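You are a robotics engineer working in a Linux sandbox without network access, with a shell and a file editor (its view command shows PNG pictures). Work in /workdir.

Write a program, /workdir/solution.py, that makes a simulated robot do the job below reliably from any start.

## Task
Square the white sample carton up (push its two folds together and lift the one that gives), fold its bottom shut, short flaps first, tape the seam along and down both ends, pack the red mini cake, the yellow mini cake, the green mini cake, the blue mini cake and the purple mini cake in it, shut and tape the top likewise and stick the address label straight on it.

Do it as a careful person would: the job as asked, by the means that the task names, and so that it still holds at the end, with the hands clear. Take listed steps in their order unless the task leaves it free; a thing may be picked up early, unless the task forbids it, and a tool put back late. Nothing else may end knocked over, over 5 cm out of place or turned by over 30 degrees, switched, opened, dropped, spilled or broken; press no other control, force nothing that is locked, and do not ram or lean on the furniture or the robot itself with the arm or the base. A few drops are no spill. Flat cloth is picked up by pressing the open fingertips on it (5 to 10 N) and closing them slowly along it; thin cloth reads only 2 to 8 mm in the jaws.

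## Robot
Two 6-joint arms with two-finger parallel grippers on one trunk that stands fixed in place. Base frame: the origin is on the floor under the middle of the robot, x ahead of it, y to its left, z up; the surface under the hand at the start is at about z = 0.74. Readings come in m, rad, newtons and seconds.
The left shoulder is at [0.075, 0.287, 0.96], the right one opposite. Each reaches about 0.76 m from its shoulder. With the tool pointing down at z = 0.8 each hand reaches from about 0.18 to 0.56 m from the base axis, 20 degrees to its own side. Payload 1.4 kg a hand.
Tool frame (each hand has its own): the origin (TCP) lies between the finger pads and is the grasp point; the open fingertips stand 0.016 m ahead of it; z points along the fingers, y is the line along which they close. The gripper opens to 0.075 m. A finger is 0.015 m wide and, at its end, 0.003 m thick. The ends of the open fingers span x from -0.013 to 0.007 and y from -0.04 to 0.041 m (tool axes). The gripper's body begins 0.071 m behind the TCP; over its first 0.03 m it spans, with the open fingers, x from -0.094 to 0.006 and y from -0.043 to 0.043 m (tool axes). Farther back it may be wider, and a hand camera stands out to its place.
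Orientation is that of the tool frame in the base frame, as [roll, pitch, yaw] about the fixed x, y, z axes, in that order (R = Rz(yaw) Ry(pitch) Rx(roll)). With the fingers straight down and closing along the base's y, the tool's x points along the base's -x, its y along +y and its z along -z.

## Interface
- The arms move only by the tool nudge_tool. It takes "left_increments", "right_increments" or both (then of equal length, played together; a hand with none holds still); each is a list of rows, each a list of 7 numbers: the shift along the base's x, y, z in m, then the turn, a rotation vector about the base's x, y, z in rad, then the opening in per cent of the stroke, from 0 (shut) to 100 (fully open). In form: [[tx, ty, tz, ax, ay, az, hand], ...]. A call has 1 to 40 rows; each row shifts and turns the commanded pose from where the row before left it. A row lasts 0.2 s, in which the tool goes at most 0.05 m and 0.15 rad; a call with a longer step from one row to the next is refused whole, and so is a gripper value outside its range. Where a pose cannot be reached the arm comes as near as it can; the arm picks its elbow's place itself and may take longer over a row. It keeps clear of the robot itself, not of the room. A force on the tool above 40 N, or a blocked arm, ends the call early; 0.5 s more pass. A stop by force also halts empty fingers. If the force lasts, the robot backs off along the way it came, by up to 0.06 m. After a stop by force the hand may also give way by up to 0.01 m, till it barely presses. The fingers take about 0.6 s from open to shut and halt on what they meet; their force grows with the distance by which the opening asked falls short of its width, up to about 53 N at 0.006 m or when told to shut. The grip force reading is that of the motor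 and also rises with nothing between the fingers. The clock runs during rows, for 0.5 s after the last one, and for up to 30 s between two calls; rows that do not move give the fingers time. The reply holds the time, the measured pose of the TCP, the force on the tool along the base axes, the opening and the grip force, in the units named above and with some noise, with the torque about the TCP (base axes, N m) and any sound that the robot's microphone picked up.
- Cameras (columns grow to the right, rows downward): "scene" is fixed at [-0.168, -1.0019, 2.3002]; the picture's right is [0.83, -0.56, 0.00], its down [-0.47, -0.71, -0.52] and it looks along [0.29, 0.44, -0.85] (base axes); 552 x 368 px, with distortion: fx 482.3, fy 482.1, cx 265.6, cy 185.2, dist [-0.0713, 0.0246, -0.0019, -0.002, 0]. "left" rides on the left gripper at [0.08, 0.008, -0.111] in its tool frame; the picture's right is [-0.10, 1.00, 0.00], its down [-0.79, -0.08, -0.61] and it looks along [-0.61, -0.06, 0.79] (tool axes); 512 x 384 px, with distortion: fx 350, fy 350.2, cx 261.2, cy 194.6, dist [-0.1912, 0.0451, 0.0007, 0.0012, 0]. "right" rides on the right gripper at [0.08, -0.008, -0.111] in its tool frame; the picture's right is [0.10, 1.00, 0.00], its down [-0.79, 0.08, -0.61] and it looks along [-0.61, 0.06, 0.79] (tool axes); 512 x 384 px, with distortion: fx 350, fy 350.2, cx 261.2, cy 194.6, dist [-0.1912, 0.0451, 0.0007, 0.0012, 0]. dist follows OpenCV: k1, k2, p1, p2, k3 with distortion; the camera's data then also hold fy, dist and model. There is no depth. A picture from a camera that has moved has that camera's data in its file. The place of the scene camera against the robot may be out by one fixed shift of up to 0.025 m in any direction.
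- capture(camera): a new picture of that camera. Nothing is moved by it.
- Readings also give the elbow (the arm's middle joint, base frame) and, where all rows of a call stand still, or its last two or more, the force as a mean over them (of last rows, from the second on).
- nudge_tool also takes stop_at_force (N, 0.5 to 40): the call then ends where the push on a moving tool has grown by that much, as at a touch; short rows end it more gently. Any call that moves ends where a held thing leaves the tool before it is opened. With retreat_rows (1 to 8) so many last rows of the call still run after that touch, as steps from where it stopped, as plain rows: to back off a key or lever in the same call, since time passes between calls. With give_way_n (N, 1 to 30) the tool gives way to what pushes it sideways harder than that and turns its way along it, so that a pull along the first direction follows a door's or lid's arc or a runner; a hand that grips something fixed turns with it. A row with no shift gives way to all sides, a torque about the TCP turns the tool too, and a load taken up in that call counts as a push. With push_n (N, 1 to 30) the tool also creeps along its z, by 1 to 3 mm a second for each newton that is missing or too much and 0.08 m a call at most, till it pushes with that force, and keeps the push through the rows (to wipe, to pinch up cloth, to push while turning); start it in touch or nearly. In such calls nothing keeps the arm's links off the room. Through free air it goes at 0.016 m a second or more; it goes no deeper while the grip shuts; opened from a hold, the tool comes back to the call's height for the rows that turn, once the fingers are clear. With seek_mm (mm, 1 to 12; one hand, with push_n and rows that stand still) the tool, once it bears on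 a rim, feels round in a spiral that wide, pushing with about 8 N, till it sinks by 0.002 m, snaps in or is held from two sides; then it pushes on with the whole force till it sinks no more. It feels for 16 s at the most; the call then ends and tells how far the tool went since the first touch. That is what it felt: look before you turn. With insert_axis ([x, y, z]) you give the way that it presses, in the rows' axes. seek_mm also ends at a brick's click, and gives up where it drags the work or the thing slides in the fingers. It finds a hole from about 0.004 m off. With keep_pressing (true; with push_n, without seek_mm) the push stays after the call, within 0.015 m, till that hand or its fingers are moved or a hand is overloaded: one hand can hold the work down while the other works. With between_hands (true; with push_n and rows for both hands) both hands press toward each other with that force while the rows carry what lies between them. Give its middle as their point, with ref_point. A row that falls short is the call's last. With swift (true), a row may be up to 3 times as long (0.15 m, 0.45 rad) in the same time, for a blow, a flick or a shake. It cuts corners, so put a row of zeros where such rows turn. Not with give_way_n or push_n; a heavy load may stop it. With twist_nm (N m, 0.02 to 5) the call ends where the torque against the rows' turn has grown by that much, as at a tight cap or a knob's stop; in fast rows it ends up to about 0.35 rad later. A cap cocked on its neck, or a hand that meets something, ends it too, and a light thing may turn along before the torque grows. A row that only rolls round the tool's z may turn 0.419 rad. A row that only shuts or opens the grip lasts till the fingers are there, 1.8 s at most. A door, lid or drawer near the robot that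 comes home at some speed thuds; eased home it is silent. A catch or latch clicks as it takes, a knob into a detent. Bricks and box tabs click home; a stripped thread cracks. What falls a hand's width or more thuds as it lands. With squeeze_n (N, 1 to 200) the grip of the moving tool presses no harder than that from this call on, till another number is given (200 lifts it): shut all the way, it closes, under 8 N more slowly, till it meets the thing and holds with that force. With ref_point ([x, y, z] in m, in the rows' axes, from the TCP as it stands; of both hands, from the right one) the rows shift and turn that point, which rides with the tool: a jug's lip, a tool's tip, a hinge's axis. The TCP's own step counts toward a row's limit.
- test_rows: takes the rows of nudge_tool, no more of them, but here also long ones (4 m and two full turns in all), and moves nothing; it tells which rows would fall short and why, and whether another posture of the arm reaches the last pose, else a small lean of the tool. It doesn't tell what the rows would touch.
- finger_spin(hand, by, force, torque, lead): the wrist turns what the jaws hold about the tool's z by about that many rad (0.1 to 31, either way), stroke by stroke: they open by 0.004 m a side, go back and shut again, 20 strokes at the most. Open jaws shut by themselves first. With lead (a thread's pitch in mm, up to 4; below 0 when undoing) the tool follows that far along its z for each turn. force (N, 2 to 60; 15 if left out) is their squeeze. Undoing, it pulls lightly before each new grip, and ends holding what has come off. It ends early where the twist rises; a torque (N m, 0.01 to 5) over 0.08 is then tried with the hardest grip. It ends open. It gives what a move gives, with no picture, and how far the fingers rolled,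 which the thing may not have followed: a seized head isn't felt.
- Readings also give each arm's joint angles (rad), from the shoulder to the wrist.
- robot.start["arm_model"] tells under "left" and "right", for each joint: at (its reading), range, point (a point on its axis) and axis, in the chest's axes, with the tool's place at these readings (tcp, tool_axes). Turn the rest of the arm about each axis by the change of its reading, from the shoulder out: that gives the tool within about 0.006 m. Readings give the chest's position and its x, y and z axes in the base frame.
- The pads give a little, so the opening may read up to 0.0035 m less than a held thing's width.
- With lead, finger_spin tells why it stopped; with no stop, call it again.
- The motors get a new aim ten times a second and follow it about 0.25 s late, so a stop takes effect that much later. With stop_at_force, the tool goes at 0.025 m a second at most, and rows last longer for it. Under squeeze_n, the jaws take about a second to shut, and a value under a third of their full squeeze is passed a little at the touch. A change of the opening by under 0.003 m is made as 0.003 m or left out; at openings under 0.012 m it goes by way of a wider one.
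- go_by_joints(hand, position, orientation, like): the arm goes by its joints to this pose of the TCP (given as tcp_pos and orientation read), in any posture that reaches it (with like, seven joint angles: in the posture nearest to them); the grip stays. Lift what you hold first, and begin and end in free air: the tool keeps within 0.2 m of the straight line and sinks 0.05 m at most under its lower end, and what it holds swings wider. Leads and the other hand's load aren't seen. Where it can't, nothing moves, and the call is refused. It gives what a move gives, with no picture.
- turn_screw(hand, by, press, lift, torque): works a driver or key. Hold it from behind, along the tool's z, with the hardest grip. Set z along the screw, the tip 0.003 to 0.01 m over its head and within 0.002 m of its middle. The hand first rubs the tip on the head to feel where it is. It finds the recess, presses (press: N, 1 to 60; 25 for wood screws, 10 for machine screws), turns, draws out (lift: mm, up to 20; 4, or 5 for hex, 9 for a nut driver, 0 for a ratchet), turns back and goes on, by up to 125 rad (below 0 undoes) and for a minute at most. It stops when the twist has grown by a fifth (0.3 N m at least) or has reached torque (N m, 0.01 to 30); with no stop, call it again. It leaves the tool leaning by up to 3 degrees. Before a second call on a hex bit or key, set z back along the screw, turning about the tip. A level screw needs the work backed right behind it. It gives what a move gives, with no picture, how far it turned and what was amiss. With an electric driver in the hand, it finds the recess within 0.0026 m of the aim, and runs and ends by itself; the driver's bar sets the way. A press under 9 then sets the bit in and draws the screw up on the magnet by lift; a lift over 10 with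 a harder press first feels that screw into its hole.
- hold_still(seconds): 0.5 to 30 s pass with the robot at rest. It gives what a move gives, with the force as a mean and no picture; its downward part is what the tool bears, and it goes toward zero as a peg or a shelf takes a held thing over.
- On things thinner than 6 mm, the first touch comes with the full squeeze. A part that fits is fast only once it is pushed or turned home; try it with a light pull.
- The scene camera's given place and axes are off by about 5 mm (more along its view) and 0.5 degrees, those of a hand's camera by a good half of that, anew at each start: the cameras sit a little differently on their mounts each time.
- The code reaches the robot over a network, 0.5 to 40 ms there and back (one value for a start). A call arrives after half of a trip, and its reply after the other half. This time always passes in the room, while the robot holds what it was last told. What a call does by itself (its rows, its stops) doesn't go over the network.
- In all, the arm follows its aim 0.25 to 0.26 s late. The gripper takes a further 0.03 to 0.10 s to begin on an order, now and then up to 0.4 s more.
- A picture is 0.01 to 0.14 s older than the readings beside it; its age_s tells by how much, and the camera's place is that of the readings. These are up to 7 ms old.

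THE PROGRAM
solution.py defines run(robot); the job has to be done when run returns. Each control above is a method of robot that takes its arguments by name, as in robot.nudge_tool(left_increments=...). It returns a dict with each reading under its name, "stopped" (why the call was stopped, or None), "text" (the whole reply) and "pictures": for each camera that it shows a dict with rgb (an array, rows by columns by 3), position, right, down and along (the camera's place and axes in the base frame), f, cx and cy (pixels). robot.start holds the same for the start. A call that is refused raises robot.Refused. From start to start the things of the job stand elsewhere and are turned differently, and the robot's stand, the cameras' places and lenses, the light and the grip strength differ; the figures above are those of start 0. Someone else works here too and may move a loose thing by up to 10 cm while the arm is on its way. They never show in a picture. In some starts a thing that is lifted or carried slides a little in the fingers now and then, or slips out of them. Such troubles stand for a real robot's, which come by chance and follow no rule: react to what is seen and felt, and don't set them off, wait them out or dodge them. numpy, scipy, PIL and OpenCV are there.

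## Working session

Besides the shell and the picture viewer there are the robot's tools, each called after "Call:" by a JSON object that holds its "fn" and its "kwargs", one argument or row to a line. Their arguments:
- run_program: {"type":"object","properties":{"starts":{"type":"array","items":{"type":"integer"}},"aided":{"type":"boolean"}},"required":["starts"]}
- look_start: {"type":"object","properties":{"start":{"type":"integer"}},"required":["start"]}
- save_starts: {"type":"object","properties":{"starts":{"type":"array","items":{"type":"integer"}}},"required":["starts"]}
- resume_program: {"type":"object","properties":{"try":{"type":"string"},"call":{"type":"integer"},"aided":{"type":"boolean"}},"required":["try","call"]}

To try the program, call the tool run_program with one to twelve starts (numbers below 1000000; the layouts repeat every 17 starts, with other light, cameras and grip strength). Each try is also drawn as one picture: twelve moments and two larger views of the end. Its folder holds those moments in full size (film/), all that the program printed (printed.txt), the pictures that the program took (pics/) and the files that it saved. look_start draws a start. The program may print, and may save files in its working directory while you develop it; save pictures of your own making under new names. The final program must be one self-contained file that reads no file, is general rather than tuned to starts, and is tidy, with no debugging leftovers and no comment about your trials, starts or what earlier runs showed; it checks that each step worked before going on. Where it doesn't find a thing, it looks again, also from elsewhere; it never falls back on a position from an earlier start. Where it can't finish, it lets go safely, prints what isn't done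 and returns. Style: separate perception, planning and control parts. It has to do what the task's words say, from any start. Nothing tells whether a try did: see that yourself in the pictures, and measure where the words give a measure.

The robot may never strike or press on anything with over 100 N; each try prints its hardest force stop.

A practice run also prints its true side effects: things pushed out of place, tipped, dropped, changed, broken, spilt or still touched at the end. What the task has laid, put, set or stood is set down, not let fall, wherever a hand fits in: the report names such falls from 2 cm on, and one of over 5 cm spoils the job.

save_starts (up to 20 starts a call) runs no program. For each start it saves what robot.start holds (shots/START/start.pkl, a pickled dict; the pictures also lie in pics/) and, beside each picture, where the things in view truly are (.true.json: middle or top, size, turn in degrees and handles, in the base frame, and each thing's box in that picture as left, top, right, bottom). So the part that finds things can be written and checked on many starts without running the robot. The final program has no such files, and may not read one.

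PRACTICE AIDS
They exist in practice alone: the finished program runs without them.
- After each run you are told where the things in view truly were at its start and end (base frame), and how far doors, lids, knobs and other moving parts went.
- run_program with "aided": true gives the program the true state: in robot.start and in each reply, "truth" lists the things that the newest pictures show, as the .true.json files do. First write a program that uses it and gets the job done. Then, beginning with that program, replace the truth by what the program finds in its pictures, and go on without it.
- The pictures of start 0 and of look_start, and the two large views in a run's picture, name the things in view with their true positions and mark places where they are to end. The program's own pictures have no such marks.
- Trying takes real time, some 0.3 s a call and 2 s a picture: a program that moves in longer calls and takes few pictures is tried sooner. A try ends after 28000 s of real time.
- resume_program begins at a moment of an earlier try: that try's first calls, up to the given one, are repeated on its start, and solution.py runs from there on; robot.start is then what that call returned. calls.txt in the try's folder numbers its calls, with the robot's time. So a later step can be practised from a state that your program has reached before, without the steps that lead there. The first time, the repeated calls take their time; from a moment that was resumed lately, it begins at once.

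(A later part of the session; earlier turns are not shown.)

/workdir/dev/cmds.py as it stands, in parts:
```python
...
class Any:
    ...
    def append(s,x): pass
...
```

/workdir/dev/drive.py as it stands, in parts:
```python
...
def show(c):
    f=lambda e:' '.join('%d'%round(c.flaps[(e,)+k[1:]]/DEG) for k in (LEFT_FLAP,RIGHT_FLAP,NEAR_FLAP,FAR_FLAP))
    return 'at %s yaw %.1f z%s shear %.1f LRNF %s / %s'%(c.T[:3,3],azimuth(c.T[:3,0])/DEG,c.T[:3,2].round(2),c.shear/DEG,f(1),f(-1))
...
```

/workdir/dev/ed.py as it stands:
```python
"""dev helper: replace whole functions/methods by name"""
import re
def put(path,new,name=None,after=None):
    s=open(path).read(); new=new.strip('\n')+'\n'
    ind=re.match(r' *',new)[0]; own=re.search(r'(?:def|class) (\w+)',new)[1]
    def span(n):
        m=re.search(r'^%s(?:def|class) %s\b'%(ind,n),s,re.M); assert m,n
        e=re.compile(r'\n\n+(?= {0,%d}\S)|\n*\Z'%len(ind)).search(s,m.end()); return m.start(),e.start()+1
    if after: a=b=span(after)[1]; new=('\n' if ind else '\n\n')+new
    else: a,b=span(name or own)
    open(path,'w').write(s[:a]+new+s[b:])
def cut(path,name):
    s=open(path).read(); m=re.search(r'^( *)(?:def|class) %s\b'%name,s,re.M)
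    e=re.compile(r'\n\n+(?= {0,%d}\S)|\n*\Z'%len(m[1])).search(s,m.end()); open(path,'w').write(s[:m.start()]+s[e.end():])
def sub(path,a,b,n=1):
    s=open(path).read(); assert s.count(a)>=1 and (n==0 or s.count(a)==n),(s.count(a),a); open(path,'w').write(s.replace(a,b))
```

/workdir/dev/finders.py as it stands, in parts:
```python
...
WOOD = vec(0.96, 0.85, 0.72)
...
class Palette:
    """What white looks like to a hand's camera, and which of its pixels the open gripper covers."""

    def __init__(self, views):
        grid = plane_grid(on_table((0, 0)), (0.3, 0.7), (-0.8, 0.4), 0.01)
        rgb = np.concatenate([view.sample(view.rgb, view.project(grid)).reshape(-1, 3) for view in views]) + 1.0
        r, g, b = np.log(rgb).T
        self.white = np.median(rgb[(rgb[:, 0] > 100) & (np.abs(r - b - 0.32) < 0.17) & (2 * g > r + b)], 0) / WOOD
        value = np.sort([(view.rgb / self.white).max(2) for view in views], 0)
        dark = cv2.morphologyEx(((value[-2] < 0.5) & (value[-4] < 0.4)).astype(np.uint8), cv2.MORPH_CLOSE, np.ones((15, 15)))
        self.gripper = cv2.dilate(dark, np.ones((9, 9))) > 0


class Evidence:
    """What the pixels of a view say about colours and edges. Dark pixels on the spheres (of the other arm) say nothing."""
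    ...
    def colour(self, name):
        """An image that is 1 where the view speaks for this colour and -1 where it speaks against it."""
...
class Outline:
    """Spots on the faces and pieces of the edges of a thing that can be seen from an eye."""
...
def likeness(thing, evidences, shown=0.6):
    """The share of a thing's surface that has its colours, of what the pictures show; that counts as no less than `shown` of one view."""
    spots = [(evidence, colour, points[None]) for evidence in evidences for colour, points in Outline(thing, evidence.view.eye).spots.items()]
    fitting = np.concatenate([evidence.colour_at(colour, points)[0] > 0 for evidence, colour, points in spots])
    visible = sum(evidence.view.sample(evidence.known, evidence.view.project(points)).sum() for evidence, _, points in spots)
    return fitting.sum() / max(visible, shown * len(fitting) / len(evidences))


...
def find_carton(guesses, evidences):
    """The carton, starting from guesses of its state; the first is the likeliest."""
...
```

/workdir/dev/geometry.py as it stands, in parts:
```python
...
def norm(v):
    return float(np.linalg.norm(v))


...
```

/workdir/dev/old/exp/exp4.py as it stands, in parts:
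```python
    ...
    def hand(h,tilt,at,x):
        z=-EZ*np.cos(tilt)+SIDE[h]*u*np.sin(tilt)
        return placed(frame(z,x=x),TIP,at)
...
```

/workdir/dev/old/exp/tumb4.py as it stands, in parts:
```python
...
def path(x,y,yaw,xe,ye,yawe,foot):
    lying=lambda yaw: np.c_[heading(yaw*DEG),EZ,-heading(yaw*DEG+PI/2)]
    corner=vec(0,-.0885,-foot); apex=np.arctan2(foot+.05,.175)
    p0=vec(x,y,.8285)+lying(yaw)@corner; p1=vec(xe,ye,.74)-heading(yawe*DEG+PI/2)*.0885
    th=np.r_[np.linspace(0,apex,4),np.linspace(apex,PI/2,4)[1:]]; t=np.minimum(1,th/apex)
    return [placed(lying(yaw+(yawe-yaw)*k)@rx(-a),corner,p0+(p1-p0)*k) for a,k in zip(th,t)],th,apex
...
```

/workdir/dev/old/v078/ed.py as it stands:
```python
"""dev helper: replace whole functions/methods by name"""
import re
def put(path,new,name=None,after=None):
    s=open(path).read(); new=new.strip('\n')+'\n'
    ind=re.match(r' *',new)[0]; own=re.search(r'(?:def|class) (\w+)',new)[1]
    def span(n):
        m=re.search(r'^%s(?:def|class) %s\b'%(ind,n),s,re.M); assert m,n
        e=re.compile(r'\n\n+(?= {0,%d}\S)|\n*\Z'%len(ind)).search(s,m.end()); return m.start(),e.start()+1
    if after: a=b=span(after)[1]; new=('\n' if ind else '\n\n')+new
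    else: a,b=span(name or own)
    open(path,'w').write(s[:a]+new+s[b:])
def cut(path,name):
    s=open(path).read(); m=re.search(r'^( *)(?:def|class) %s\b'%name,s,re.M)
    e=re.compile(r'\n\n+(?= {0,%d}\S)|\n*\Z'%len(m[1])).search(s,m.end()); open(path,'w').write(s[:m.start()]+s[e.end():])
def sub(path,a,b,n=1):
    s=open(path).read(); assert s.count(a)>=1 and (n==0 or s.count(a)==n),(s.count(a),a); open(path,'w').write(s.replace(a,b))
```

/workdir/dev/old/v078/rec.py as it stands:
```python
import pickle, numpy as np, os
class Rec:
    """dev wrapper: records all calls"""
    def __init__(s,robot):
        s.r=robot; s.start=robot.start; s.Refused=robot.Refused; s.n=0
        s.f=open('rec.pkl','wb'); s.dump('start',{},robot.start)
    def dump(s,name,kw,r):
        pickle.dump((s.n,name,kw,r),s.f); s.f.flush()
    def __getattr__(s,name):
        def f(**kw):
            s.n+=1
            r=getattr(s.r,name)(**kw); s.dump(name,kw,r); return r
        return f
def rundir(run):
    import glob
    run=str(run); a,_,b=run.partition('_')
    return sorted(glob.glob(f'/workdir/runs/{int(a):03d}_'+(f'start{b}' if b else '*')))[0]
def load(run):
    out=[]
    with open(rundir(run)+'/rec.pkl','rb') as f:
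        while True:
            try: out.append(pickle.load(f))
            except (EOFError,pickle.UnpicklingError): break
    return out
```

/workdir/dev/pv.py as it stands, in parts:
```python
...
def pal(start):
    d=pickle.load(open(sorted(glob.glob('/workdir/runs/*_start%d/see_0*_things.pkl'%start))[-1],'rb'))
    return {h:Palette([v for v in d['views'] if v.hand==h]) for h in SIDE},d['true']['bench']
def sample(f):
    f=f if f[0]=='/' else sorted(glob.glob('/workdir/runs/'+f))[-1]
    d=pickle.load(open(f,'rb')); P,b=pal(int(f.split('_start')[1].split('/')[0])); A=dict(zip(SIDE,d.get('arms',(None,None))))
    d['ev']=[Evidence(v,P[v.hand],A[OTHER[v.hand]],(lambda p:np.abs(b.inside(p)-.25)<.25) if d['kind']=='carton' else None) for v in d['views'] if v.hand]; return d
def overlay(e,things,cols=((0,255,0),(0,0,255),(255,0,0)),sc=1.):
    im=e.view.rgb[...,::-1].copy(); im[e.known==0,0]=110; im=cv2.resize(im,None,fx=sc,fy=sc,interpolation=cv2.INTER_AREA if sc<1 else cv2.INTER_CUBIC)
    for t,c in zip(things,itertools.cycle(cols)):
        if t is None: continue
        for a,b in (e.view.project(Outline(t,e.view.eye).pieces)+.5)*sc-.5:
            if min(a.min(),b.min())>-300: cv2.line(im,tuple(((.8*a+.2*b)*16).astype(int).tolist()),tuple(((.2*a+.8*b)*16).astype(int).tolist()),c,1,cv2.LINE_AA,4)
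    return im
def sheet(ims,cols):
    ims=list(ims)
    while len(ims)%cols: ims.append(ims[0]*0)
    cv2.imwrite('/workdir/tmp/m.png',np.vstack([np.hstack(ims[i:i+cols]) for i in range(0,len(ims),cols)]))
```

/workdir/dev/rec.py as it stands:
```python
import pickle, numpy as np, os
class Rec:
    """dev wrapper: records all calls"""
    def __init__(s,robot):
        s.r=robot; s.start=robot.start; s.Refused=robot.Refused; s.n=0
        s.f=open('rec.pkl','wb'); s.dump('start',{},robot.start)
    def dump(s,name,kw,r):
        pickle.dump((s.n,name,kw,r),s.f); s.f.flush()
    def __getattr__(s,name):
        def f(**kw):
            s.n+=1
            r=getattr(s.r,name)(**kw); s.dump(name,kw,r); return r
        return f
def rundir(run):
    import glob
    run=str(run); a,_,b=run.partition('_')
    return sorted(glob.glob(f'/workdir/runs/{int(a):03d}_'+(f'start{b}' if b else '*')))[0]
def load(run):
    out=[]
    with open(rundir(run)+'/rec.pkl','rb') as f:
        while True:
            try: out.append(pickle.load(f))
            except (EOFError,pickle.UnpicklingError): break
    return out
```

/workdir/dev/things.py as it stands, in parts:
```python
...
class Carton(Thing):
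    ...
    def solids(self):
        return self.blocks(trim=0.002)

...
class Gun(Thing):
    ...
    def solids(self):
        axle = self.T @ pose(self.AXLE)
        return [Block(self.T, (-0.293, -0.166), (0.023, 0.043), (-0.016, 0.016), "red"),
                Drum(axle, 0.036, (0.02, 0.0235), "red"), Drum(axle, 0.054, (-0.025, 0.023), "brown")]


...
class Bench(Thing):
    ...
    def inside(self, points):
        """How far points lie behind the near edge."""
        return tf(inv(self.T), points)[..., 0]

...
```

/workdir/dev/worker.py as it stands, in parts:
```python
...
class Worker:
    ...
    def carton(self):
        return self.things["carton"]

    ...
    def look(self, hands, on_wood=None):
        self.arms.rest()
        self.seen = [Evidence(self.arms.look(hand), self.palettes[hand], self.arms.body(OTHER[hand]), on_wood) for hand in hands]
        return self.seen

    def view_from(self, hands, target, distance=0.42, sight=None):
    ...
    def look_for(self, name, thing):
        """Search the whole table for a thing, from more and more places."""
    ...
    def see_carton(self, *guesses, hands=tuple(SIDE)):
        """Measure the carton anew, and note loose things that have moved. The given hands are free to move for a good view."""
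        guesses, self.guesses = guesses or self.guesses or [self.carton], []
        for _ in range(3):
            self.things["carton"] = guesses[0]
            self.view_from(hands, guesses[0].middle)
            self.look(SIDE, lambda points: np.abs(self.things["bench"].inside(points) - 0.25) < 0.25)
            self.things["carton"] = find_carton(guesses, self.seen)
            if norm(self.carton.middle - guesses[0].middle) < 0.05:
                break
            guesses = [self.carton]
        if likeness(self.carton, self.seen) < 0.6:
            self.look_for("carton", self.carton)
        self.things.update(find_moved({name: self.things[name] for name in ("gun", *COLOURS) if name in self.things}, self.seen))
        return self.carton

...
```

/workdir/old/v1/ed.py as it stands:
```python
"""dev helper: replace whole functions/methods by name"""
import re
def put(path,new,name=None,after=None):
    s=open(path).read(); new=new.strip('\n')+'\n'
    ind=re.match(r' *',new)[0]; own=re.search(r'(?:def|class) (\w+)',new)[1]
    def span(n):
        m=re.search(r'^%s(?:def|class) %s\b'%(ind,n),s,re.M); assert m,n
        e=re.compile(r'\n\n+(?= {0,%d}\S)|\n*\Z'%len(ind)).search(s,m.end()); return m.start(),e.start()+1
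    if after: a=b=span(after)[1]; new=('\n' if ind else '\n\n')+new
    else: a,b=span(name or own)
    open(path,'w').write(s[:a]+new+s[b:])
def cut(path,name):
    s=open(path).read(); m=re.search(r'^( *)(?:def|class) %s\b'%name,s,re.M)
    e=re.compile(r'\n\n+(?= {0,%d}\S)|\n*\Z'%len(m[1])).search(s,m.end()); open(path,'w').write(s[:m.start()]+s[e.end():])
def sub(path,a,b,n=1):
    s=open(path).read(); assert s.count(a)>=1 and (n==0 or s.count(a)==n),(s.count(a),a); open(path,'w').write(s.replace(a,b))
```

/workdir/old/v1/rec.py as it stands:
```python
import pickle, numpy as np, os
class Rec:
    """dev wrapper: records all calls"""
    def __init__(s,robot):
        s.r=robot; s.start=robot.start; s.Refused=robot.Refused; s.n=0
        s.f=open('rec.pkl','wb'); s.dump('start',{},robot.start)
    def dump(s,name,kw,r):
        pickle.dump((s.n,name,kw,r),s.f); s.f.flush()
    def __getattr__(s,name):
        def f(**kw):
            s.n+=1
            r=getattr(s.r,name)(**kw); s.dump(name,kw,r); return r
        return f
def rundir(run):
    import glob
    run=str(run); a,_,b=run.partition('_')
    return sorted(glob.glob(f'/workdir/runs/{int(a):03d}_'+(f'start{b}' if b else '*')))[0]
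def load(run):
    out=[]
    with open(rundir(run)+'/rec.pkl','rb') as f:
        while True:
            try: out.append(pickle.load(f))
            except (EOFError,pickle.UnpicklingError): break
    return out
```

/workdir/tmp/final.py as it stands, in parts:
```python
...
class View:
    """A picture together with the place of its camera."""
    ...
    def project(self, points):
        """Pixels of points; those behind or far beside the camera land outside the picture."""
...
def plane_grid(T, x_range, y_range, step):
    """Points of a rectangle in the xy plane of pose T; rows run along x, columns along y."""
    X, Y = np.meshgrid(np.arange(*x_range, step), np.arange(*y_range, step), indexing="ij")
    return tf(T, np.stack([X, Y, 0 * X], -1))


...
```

```bash
cd /workdir/dev; export OMP_NUM_THREADS=1 OPENBLAS_NUM_THREADS=1; cat > /tmp/a.py <<'E'
from pv import *
from rec import load
d=sample('088_start320/see_134*'); P,b=pal(320); print({h:P[h].white for h in P})
M=pickle.load(open(glob.glob('/workdir/runs/088_start320/ck_134*')[0],'rb'))['arms']['model']
ev=[]
for n,name,kw,r in load('88_320'):
    if n in(129,130):
        h=kw['camera']; ev.append(Evidence(View(r['pictures'][h],h,np.delete(r[h+'_joint angles'],2),M[h]),P[h],None,lambda p:np.abs(b.inside(p)-.25)<.25))
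x=find_carton(d['guesses'],ev); print(show(x),likeness(x,ev),likeness(d['true'],ev))
ims=[overlay(e,[d['true'],x]) for e in ev]+[overlay(d['ev'][1],[d['true'],d['things']['carton']])]
ims+=[cv2.cvtColor(((e.colour('white')+1)*127).astype(np.uint8),cv2.COLOR_GRAY2BGR) for e in ev+d['ev'][1:]]
sheet(ims,3)
E
./py /tmp/a.py
```

```text
{'left': array([215.625, 207.059, 188.889]), 'right': array([222.917, 221.176, 227.778])}
Traceback (most recent call last):
  File "/tmp/a.py", line 8, in <module>
    h=kw['camera']; ev.append(Evidence(View(r['pictures'][h],h,np.delete(r[h+'_joint angles'],2),M[h]),P[h],None,lambda p:np.abs(b.inside(p)-.25)<.25))
                                                                         ~^^^^^^^^^^^^^^^^^^^
KeyError: 'left_joint angles'
```

View /workdir/tmp/m.png

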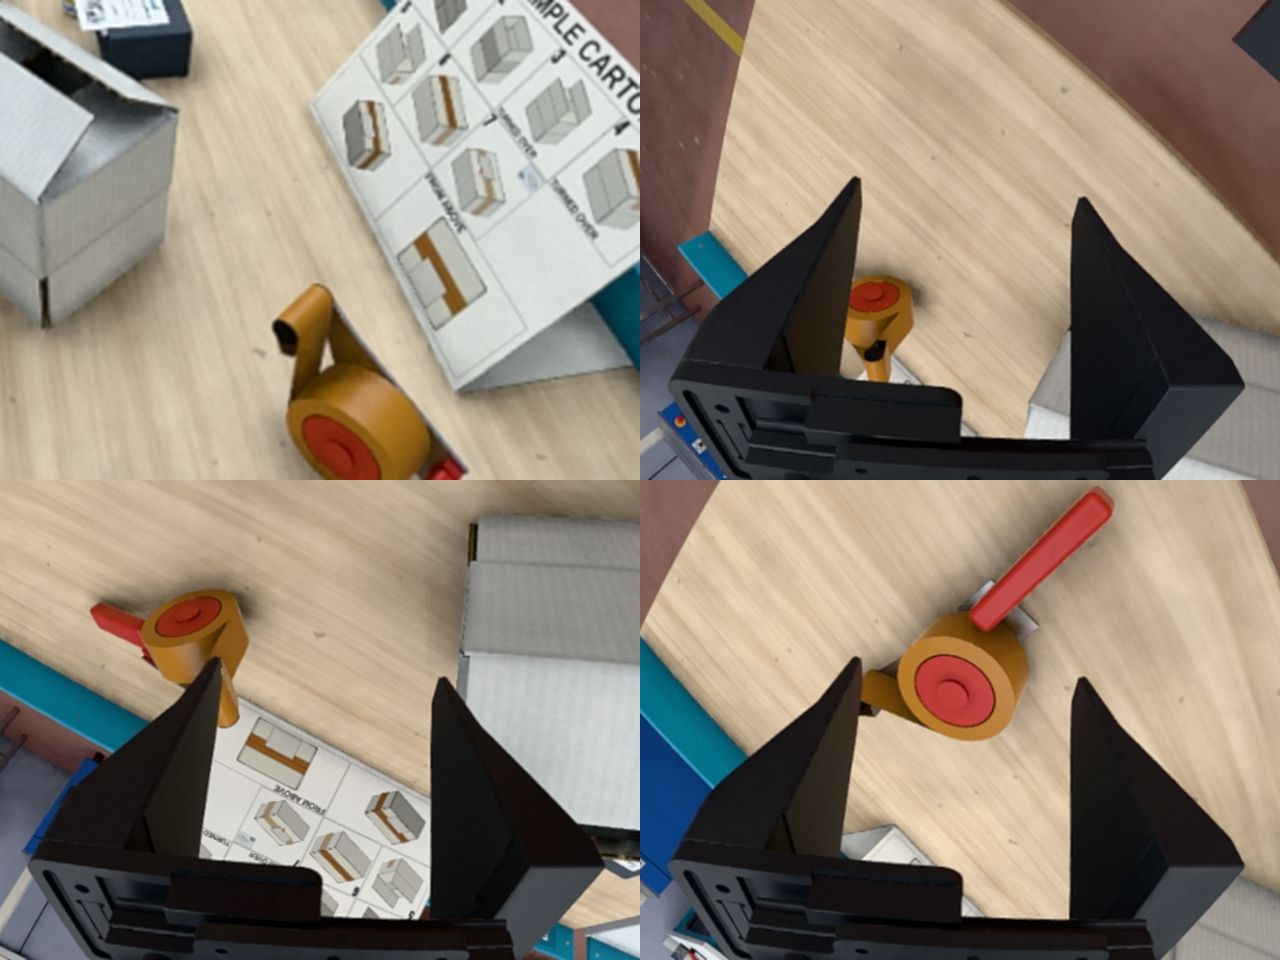

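```bash
cd /workdir/dev; export OMP_NUM_THREADS=1 OPENBLAS_NUM_THREADS=1; sed -i "s/    if n in(129,130):/    if n==128: r0=r\n    if n in(129,130):/; s/np.delete(r\[h/np.delete(r0[h/" /tmp/a.py; ./py /tmp/a.py
```

```text
{'left': array([215.625, 207.059, 188.889]), 'right': array([222.917, 221.176, 227.778])}
at [ 0.402 -0.219  0.877] yaw -75.7 z[ 0. -0.  1.] shear 4.0 LRNF 0 2 -46 48 / 0 0 0 0 0.5327635327635327 0.46325190979881886
Traceback (most recent call last):
  File "/tmp/a.py", line 11, in <module>
    ims=[overlay(e,[d['true'],x]) for e in ev]+[overlay(d['ev'][1],[d['true'],d['things']['carton']])]
                                                        ~~~~~~~^^^
IndexError: list index out of range
```

View /workdir/tmp/m.png

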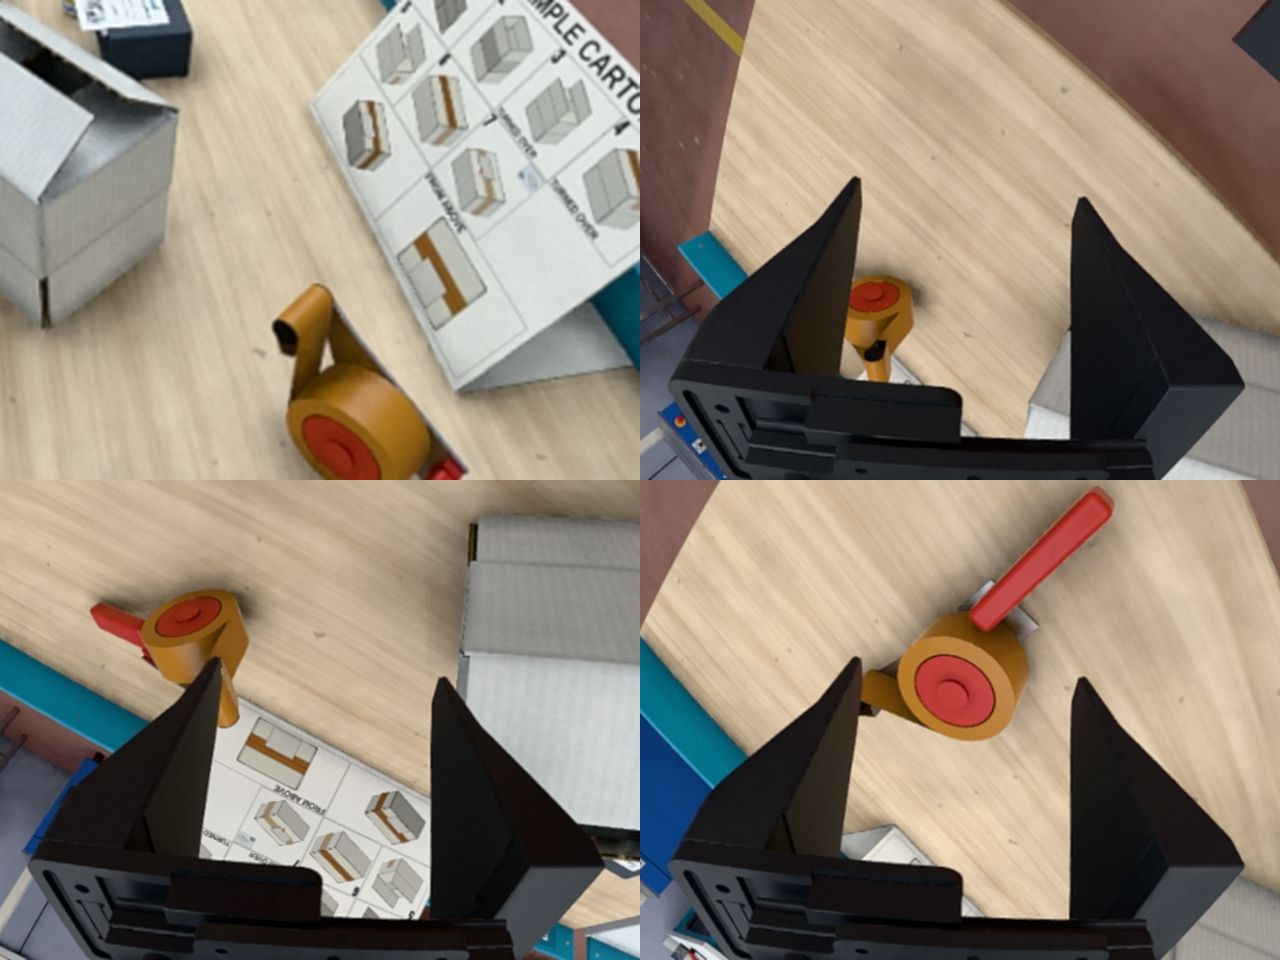

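```bash
cd /workdir/dev; export OMP_NUM_THREADS=1 OPENBLAS_NUM_THREADS=1; sed -i '/^ims/d;/^sheet/d' /tmp/a.py; cat >> /tmp/a.py <<'E'
ims=[overlay(e,[d['true']],sc=.75) for e in ev]
ims+=[cv2.resize(cv2.cvtColor(((e.colour('white')+1)*127).astype(np.uint8),cv2.COLOR_GRAY2BGR),None,fx=.75,fy=.75) for e in ev]
sheet(ims,2)
E
./py /tmp/a.py
```

```text
{'left': array([215.625, 207.059, 188.889]), 'right': array([222.917, 221.176, 227.778])}
at [ 0.402 -0.219  0.877] yaw -75.7 z[ 0. -0.  1.] shear 4.0 LRNF 0 2 -46 48 / 0 0 0 0 0.5327635327635327 0.46325190979881886
```

View /workdir/tmp/m.png

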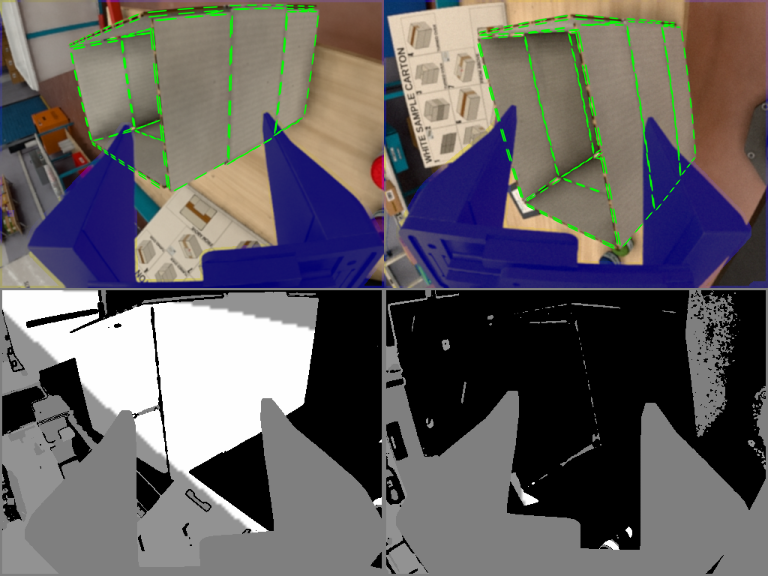

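```bash
cd /workdir/dev; export OMP_NUM_THREADS=1 OPENBLAS_NUM_THREADS=1; cat > cast.py <<'E'
from pv import *
def stats(e,c,b):
    sp=Outline(c,e.view.eye).spots['white']; uv=e.view.project(sp[None]); k=e.view.sample(e.known,uv)[0]>.99
    rgb=e.view.sample(e.rgb,uv)[0][k]; rgb=rgb[rgb.max(1)>.2]; sat=1-rgb.min(1)/rgb.max(1)
    g=plane_grid(b.T,(0.02,.45),(-.6,.6),.01); uv=e.view.project(g); k=e.view.sample(e.known,uv)>.99
    P=g[k]; hit=np.min([s.hit(e.view.eye,P-e.view.eye) for s in c.solids()],0)>1
    w=e.view.sample(e.rgb,uv)[k][hit]; 
    return np.median(np.log(rgb[:,0]/rgb[:,2])),np.percentile(sat,[50,90]),np.median(rgb.max(1)),(np.median(np.log(w[:,0]/w[:,2])),np.median(w.max(1))) if len(w)>20 else (0,0)
if __name__=='__main__':
  for pat in sys.argv[1:]:
    for f in sorted(glob.glob('/workdir/runs/'+pat+'/see_*carton.pkl'))[:12]:
        d=sample(f); b=d['things']['bench']
        print(f[14:-11],*['| %s card r/b %.2f sat %s v %.2f wood %.2f v %.2f'%(e.view.hand[0],a,s.round(2),v,*w) for e in d['ev'] for a,s,v,w in [stats(e,d['true'],b)]])
E
./py cast.py 088_start320 088_start309; for d in ../runs/08[578]*; do echo -n "$(basename $d) "; grep "^SEE" $d/log.txt | grep -o "like [0-9.]*" | cut -c6- | sort -n | sed -n '1p;3p' | tr '\n' ' '; echo -n "; "; done
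```

```text
088_start320/see_078 | l card r/b -0.01 sat [0.01 0.01] v 1.10 wood 0.29 v 1.06 | r card r/b 0.19 sat [0.18 0.18] v 0.98 wood 0.50 v 0.92
088_start320/see_086 | l card r/b -0.00 sat [0.01 0.01] v 1.02 wood 0.30 v 0.98 | r card r/b 0.19 sat [0.18 0.18] v 0.99 wood 0.50 v 0.95
088_start320/see_094 | l card r/b -0.01 sat [0.01 0.01] v 1.08 wood 0.31 v 1.01 | r card r/b 0.19 sat [0.17 0.18] v 1.06 wood 0.50 v 1.02
088_start320/see_098 | l card r/b -0.01 sat [0.01 0.02] v 1.14 wood 0.31 v 1.07 | r card r/b 0.19 sat [0.18 0.18] v 0.96 wood 0.50 v 0.92
088_start320/see_119 | l card r/b -0.00 sat [0.01 0.07] v 1.01 wood 0.33 v 0.86 | r card r/b 0.19 sat [0.18 0.19] v 0.96 wood 0.49 v 0.88
088_start320/see_134 | l card r/b 0.07 sat [0.07 0.1 ] v 0.70 wood 0.31 v 0.91
088_start309/see_089 | l card r/b -0.01 sat [0.01 0.05] v 1.05 wood 0.31 v 0.97 | r card r/b -0.02 sat [0.02 0.02] v 1.11 wood 0.29 v 1.04
088_start309/see_093 | l card r/b -0.01 sat [0.01 0.02] v 1.00 wood 0.31 v 0.93 | r card r/b -0.02 sat [0.02 0.02] v 1.00 wood 0.29 v 0.94
088_start309/see_114 | l card r/b -0.00 sat [0.03 0.07] v 1.06 wood 0.35 v 0.84 | r card r/b -0.01 sat [0.02 0.05] v 1.03 wood 0.27 v 0.98
088_start309/see_125 | l card r/b 0.03 sat [0.03 0.07] v 0.74 wood 0.30 v 0.89 | r card r/b 0.04 sat [0.04 0.16] v 0.62 wood 0.29 v 0.83
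088_start309/see_137 | l card r/b 0.02 sat [0.02 0.04] v 0.77 wood 0.30 v 0.86 | r card r/b 0.05 sat [0.05 0.16] v 0.65 wood 0.29 v 0.79
088_start309/see_155 | l card r/b 0.03 sat [0.03 0.07] v 0.67 wood 0.32 v 0.72 | r card r/b 0.04 sat [0.04 0.16] v 0.71 wood 0.29 v 0.87
088_start309/see_172 | l card r/b 0.03 sat [0.03 0.06] v 0.77 wood 0.31 v 0.82 | r card r/b 0.03 sat [0.03 0.16] v 0.62 wood 0.29 v 0.76
088_start309/see_203 | l card r/b 0.00 sat [0.01 0.07] v 0.87 wood 0.30 v 0.94 | r card r/b 0.04 sat [0.04 0.18] v 0.72 wood 0.28 v 0.81
088_start309/see_222 | l card r/b 0.04 sat [0.04 0.16] v 0.75 wood 0.32 v 0.85 | r card r/b -0.01 sat [0.02 0.08] v 0.85 wood 0.28 v 0.81
088_start309/see_233 | l card r/b 0.05 sat [0.05 0.1 ] v 0.72 wood 0.31 v 0.83 | r card r/b -0.01 sat [0.02 0.09] v 0.98 wood 0.28 v 0.88
088_start309/see_300 | l card r/b 0.04 sat [0.04 0.66] v 0.85 wood 0.31 v 0.90 | r card r/b -0.01 sat [0.03 0.78] v 1.03 wood 0.29 v 0.92
088_start309/see_311 | l card r/b 0.04 sat [0.04 0.7 ] v 0.90 wood 0.30 v 0.90 | r card r/b 0.03 sat [0.03 0.8 ] v 0.88 wood 0.28 v 0.97
085_start255 0.99 0.99 ; 085_start256 0.72 0.73 ; 085_start257 0.74 0.75 ; 085_start260 0.72 0.75 ; 085_start267 0.74 0.76 ; 085_start271 0.72 0.76 ; 087_start289 0.85 0.87 ; 087_start292 0.74 0.76 ; 087_start293 0.86 0.89 ; 087_start295 0.78 0.87 ; 087_start296 0.73 0.75 ; 087_start297 0.73 0.76 ; 087_start298 0.74 0.75 ; 087_start300 0.73 0.75 ; 087_start302 0.74 0.77 ; 087_start304 0.74 0.76 ; 088_start305 0.74 0.76 ; 088_start306 0.69 0.72 ; 088_start307 0.73 0.76 ; 088_start308 0.73 0.77 ; 088_start309 0.74 0.76 ; 088_start310 0.73 0.75 ; 088_start311 0.88 0.89 ; 088_start312 0.73 0.75 ; 088_start316 0.74 0.75 ; 088_start318 0.73 0.74 ; 088_start320 0.79 0.88 ; 088_start323 0.74 0.74 ; 
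```

```bash
cd /workdir/dev; export OMP_NUM_THREADS=1 OPENBLAS_NUM_THREADS=1; cp finders.py /tmp/finders_old.py; cat > /tmp/a.py <<'E'
from ed import *
sub('finders.py','''        r, g, b = np.log(rgb).T
        self.white = np.median(rgb[(rgb[:, 0] > 100) & (np.abs(r - b - 0.32) < 0.17) & (2 * g > r + b)], 0) / WOOD
''','''        rgb = rgb[rgb[:, 0] > 100]
        hues = rgb / rgb[:, 1:2]

        def like(colour, within=0.04):
            return np.linalg.norm(hues / colour * colour[1] - 1, axis=1) < within

        wood = max(rgb[::len(rgb) // 150], key=lambda wood: like(wood).sum() + like(wood / WOOD).sum())
        self.white = np.median(rgb[like(wood, 0.08)], 0) / WOOD
''')
sub('finders.py','''    """What white looks like to a hand's camera, and which of its pixels the open gripper covers."""''','''    """What white looks like to a hand's camera, by the wood and the white card on the table, and which pixels the open gripper covers."""''')
E
./py /tmp/a.py; cat > /tmp/a.py <<'E'
from pv import *
sys.path.append('/tmp'); import finders_old as O
out=[]
for f in sorted(glob.glob('/workdir/runs/0[678]*/see_0*things.pkl')):
    d=pickle.load(open(f,'rb'))
    for h in SIDE:
        v=[v for v in d['views'] if v.hand==h]; a,b=O.Palette(v).white,Palette(v).white; out.append((np.log(b[0]/b[2]),np.log(b[1]**2/b[0]/b[2])/2,b.mean()))
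        if np.abs(np.log(a/b)).max()>.015: print(f[14:27],h,a,b)
print(len(out),np.percentile(out,[0,5,50,95,100],axis=0))
E
./py /tmp/a.py; ./py cast.py 088_start320 | head -3
```

```text
082_start150/ left [207.292 202.353 177.778] [203.125 196.471 170.833]
085_start257/ left [211.458 205.882 181.944] [202.083 192.941 169.444]
085_start267/ left [236.458 223.529 202.778] [232.292 220.    198.611]
086_start257/ left [211.458 205.882 181.944] [202.083 192.941 168.056]
086_start267/ left [236.458 223.529 202.778] [232.292 220.    198.611]
086_start272/ left [225.    210.588 191.667] [215.625 197.647 176.389]
086_start272/ right [195.833 189.412 172.222] [195.833 187.059 168.056]
087_start292/ left [228.125 214.118 195.833] [225.    210.588 191.667]
087_start296/ right [219.792 209.412 190.278] [216.667 205.882 186.111]
088_start306/ right [232.292 223.529 209.722] [222.917 207.059 186.111]
088_start318/ right [265.625 261.176 234.722] [264.583 255.294 229.167]
088_start320/ right [222.917 221.176 227.778] [211.458 195.294 173.611]
136 [[ -0.089  -0.018 169.935]
 [ -0.057   0.008 181.585]
 [  0.042   0.027 209.972]
 [  0.158   0.051 241.813]
 [  0.201   0.073 253.52 ]]
088_start320/see_078 | l card r/b -0.01 sat [0.01 0.02] v 1.10 wood 0.29 v 1.06 | r card r/b -0.03 sat [0.03 0.03] v 1.06 wood 0.28 v 0.97
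088_start320/see_086 | l card r/b -0.01 sat [0.01 0.02] v 1.03 wood 0.29 v 0.98 | r card r/b -0.03 sat [0.03 0.03] v 1.07 wood 0.28 v 1.00
088_start320/see_094 | l card r/b -0.02 sat [0.02 0.02] v 1.09 wood 0.30 v 1.01 | r card r/b -0.03 sat [0.03 0.03] v 1.15 wood 0.28 v 1.07
```

```bash
cd /workdir/dev; export OMP_NUM_THREADS=1 OPENBLAS_NUM_THREADS=1; cat > /tmp/a.py <<'E'
from ed import *
sub('worker.py','''            self.view_from(hands, guesses[0].middle)
            self.look(SIDE, lambda points: np.abs(self.things["bench"].inside(points) - 0.25) < 0.25)
            self.things["carton"] = find_carton(guesses, self.seen)
            if norm(self.carton.middle - guesses[0].middle) < 0.05:
                break
            guesses = [self.carton]
        if likeness(self.carton, self.seen) < 0.6:
            self.look_for("carton", self.carton)
''','''            with contextlib.suppress(Cramped):
                self.view_from(hands, guesses[0].middle)
            self.look(SIDE, lambda points: np.abs(self.things["bench"].inside(points) - 0.25) < 0.25)
            self.things["carton"] = find_carton(guesses, self.seen)
            if likeness(self.carton, self.seen) < 0.6:
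                self.look_for("carton", guesses[0])
            elif norm(self.carton.middle - guesses[0].middle) < 0.05:
                break
            guesses = [self.carton]
''')
E
./py /tmp/a.py; grep -v "heard: rip\|^HEARD" ../runs/088_start318/log.txt | awk '/^SIGHT/{f=1} f' | cut -c1-215 | sed -E 's/ z\[[^]]*\]//; s/ \/ [-0-9 ]* off/ off/' | awk 'NR<=12 || /^(SEE|THING|LIFT|TROUBLE|INSIDE|MOVED|TEXT) (5[2-9][0-9]|6[0-2][0-9]|8[7-9][0-9]|9[0-9][0-9]) /||/^MOVED/'
```

```text
SIGHT 303 [  2.229   0.049 -10.49 ] like 0.93 true [ 1.698 -1.15  -8.295] gap 0.042
HOLD -5.8
SEE 355 tape at [ 0.441 -0.228  0.877] yaw -51.5 shear 1.3 LRNF 92 90 52 54 off 0 -3 3.1 like 0.91 ERR 4 2 1.5 z0 sh2.3 fl 4 1 -1 1
BEYOND 6 7 8 6 6 7 5 5 5 2 5 5 6 5 4 7 5 2
TROUBLE 355 the tape does not run along the seam and down both ends < close:294 confirm:21
RECOVER 356
SEE 370 recover at [ 0.441 -0.229  0.877] yaw -51.9 shear 0.0 LRNF 92 90 52 54 off 0 -1 -0.4 like 0.88 ERR 4 1 1.1 z0 sh1.0 fl 4 1 -1 1
THING 373 gun off -2 5 0.0 like 0.93 ERR 8 4 0.0
STAYS 0.86
LIFT 381 right gun width 0.0218
SIGHT 386 [ -0.257   0.257 -12.361] like 0.92 true [  2.223   0.156 -14.507] gap 0.036
HOLD -5.2
LIFT 520 left yellow width 0.0544
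THING 532 yellow off 2 4 0.0 like 0.90 ERR 5 2 -0.0
LIFT 535 right yellow width 0.0526
INSIDE 539 4 -2 0.8 like 0.74
SEE 552 pack at [ 0.432 -0.221  0.792] yaw -59.8 shear 0.0 LRNF 0 2 -29 -27 off 1 -2 0.8 like 0.88 ERR 3 -0 0.4 z0 sh-0.8 fl 0 2 -1 1
INSIDE 555 2 1 -0.0 like 0.90
TROUBLE 555 the yellow cake does not show in the carton < pack:410 confirm:21
SEE 571 recover at [ 0.431 -0.218  0.792] yaw -59.8 shear 1.3 LRNF 0 0 -29 -25 off -1 3 -0.0 like 0.89 ERR 2 3 0.4 z-0 sh0.5 fl 0 0 -1 3
INSIDE 574 2 1 0.4 like 0.90
THING 582 yellow off NONE like 0.00 ERR NONE
TROUBLE 582 the yellow cake is gone from its place < pack:395 move_cake:221 pick_cake:209 still_there:70 still_there:98 confirm:21
SEE 598 recover at [ 0.431 -0.219  0.792] yaw -59.8 shear 1.3 LRNF 0 0 -29 -25 off 0 -1 -0.0 like 0.88 ERR 2 2 0.4 z-0 sh0.5 fl 0 0 -1 3
INSIDE 601 2 1 0.4 like 0.88
THING 605 green off 2 -1 0.0 like 0.89 ERR 1 0 -0.0
LIFT 610 right green width 0.0541
INSIDE 614 19 32 18.7 like 0.68
SEE 629 pack at [ 0.433 -0.22   0.792] yaw -59.0 shear 1.3 LRNF 0 2 -29 -25 off 2 -1 0.8 like 0.89 ERR 4 1 1.1 z0 sh0.5 fl 0 2 -1 3
SEE 874 tape at [ 0.439 -0.222  0.792] yaw -55.3 shear 1.3 LRNF 90 90 90 90 off -1 -1 0.0 like 0.76 ERR 3 1 0.6 z0 sh0.5 fl 0 0 -0 -0
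SEE 881 stick_label at [ 0.44  -0.222  0.792] yaw -55.3 shear 1.3 LRNF 90 90 90 90 off 1 0 0.0 like 0.73 ERR 4 1 0.6 z0 sh0.5 fl 0 0 -0 -0
THING 885 feeder off 0 0 0.0 like 0.94 ERR 3 5 0.2
SEE 899 lay_label at [ 0.439 -0.222  0.792] yaw -55.3 shear 1.3 LRNF 90 90 90 90 off -1 0 -0.0 like 0.74 ERR 3 1 0.6 z0 sh0.5 fl 0 0 -0 -0
SEE 919 stick_label at [ 0.441 -0.223  0.792] yaw -54.9 shear 1.3 LRNF 90 90 90 90 off 2 -1 0.4 like 0.73 ERR 5 -0 1.0 z0 sh0.5 fl 0 0 -0 -0
TROUBLE 919 the label does not show on the carton < stick_label:463 confirm:21
SEE 935 recover at [ 0.44  -0.222  0.792] yaw -56.1 shear 1.3 LRNF 90 90 90 90 off -1 1 -1.1 like 0.75 ERR 4 1 -0.1 z0 sh0.5 fl 0 0 -0 -0
SEE 939 stick_label at [ 0.439 -0.221  0.792] yaw -54.9 shear 1.3 LRNF 90 90 90 90 off -1 1 1.1 like 0.75 ERR 3 2 1.1 z0 sh0.5 fl 0 0 -0 -0
THING 943 feeder off 1 0 -1.0 like 0.95 ERR 1 3 -1.7
SEE 955 lay_label at [ 0.439 -0.222  0.792] yaw -55.3 shear 1.3 LRNF 90 90 90 90 off 0 -1 -0.4 like 0.77 ERR 3 1 0.7 z0 sh0.5 fl 0 0 -0 -0
SEE 976 stick_label at [ 0.442 -0.228  0.792] yaw -55.7 shear 1.3 LRNF 90 90 90 90 off 3 -6 -0.4 like 0.83 ERR 4 -0 0.6 z0 sh0.5 fl 0 0 -0 -0
THING 979 gun off -3 6 0.2 like 0.95 ERR 7 5 1.0
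LIFT 987 right gun width 0.0218
THING 998 gun off 1 2 -0.6 like 0.98 ERR 10 3 0.1
```

```bash
cd /workdir/dev; export OMP_NUM_THREADS=1 OPENBLAS_NUM_THREADS=1; cat gtrue.py ldet.py; ./py gtrue.py 88_318 292 322 | cut -c1-150; ./py gtrue.py 88_318 392 402 | cut -c1-150
```

```text
"""gtrue.py RUN_S A B: roller in the true carton's frame: true | by the arm model ; carton pose"""
from drive import *
from rec import load, rundir
from scipy.optimize import least_squares
H=vec(-.2352,.032,0)
def true_gun(G,g):
    P=lambda x: G@pose(Gun.MIDDLE+x[:3],expm(x[3:]))@pose(-Gun.MIDDLE)
    def res(x):
        T=P(x)
        return np.r_[(tf(T,Gun.MIDDLE)-g['centre'])/.0004,(tf(T,H)-g['handles'][0])/.0004,(np.arccos(T[2,2])/DEG-g['tilt'])/.3,
            wrap(azimuth(T[:3,0])/DEG-g['yaw'],180)*min(1,norm(T[:2,0])*1.5)/.4,x[3:]/DEG/3]
    return P(least_squares(res,np.zeros(6),x_scale=.01).x)
if __name__=='__main__':
    run,a,b=sys.argv[1],int(sys.argv[2]),int(sys.argv[3])
    d=pickle.load(open(sorted(glob.glob(rundir(run)+'/ck_*.pkl'))[-1],'rb')); m=d['arms']['model']['right']; m.load=(Gun.MASS,tf(inv(TAPING_GRIP),Gun.CENTRE)); tr={}
    sees=sorted((int(f.split('see_')[1].split('_')[0]),f) for f in glob.glob(rundir(run)+'/see_*.pkl')); est=pickle.load(open([f for n,f in sees if n<=a or n==sees[0][0]][-1],'rb'))['things']['carton']
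    f=lambda v:' '.join('%4d'%round(1000*x) for x in v)
    for n,name,kw,r in load(run):
        now={t['name'].replace('white sample ','').replace('carton ',''):t for t in r.get('truth',[])}; tr.update(now)
        g=now.get('red tape gun')
        if not a<=n<=b or not g: continue
        c=relabel(truth_carton({**{k:t for k,t in tr.items() if k=='left wall' and not any(f in now for f in('left wall','right wall'))},**now})[0],Carton(pose(R=rz(-1))))
        G=m.true_pose(np.delete(r['right_joint angles'],2))@inv(TAPING_GRIP); T=true_gun(G,g)
        print(n,'true',f((inv(c.T)@T)[:3,3]),'| believed',f((inv(est.T)@G)[:3,3]),'| gun err',f(c.T[:3,:3].T@(T-G)[:3,3]),'| carton err',f(c.T[:3,:3].T@(c.T-est.T)[:3,3]),'%.1f'%(difference(est.T,c.T)[5]/DEG),r.get('heard') or '')
"""ldet.py RUN_S A B: lay-down detail"""
from drive import *
from rec import load, rundir
run,a,b=sys.argv[1],int(sys.argv[2]),int(sys.argv[3])
d=pickle.load(open(sorted(glob.glob(rundir(run)+'/ck_*.pkl'))[-1],'rb')); m=d['arms']['model']['right']; tr={}; C0=None
for n,name,kw,r in load(run):
    now={t['name'].replace('white sample ','').replace('carton ',''):t for t in r.get('truth',[])}; tr.update(now)
    if not a<=n<=b or name!='nudge_tool': continue
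    c=truth_carton({**{k:t for k,t in tr.items() if k=='left wall' and not any(f in now for f in('left wall','right wall'))},**now})[0]
    c=relabel(c,Carton(pose(R=rz(-1.4)@rx(-.7)))); T=m.true_pose(np.delete(r['right_joint angles'],2)); p=tf(inv(c.T),tf(T,TIP))
    if C0 is None: C0=inv(c.T)
    foot=tf(C0,c.at(0,(WIDTH+CARD)/2,-HEIGHT/2-FLAP))
    print(n,'tip %.0f'%(np.arccos(min(1,c.T[2,2]))/DEG),'foot',(foot*1000).round(),'finger on carton',(p*1000).round(),'world',(tf(C0@T,TIP)*1000).round(),'z',(c.T[:3,:3].T@T[:3,2]).round(2),'x',(c.T[:3,:3].T@T[:3,0]).round(2),'F',(C0[:3,:3]@r['right_contact_force']).round(),[round(v/DEG) for k,v in c.flaps.items() if k[0]<0],r.get('heard') or '')
292 true  446 -191 -107 | believed  443 -181  -36 | gun err    2  -10  -71 | carton err   -1   -2    0 0.1 
Traceback (most recent call last):
  File "/workdir/dev/gtrue.py", line 23, in <module>
    G=m.true_pose(np.delete(r['right_joint angles'],2))@inv(TAPING_GRIP); T=true_gun(G,g)
                            ~^^^^^^^^^^^^^^^^^^^^^^
KeyError: 'right_joint angles'
392 true  183   36  132 | believed  184   22  131 | gun err   -1    7    0 | carton err   -1   -4    0 -1.1 
393 true  162  -10   13 | believed  165  -14   11 | gun err   -3   -3    1 | carton err   -1   -3    0 -1.2 
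394 true  162  -10   13 | believed  165  -14   10 | gun err   -3   -3    2 | carton err   -1   -3    0 -1.3 
395 true  151   -9   22 | believed  154  -12   19 | gun err   -4   -3    3 | carton err   -1   -3    0 -1.3 
396 true  137   -6   16 | believed  140   -9   13 | gun err   -4   -3    2 | carton err   -1   -3    0 -1.3 
397 true  135   -7    5 | believed  131   -9    5 | gun err    3   -5   -1 | carton err   -1   -3    0 -1.3 rip
398 true  134  -13   22 | believed  130  -13   23 | gun err    3   -6   -1 | carton err   -1   -3    0 -1.3 rip
399 true  135  -11   42 | believed  129  -13   43 | gun err    5   -4   -1 | carton err   -1   -3    0 -1.3 rip
400 true  134  -12   42 | believed  135  -15   41 | gun err   -2   -3    1 | carton err   -1   -3    0 -1.3 
401 true  132   -7   71 | believed  132  -11   69 | gun err   -1   -2    1 | carton err   -1   -3    0 -1.3 
402 true  109  -10   74 | believed  109  -13   71 | gun err   -1   -3    3 | carton err   -1   -3    0 -1.3 
```

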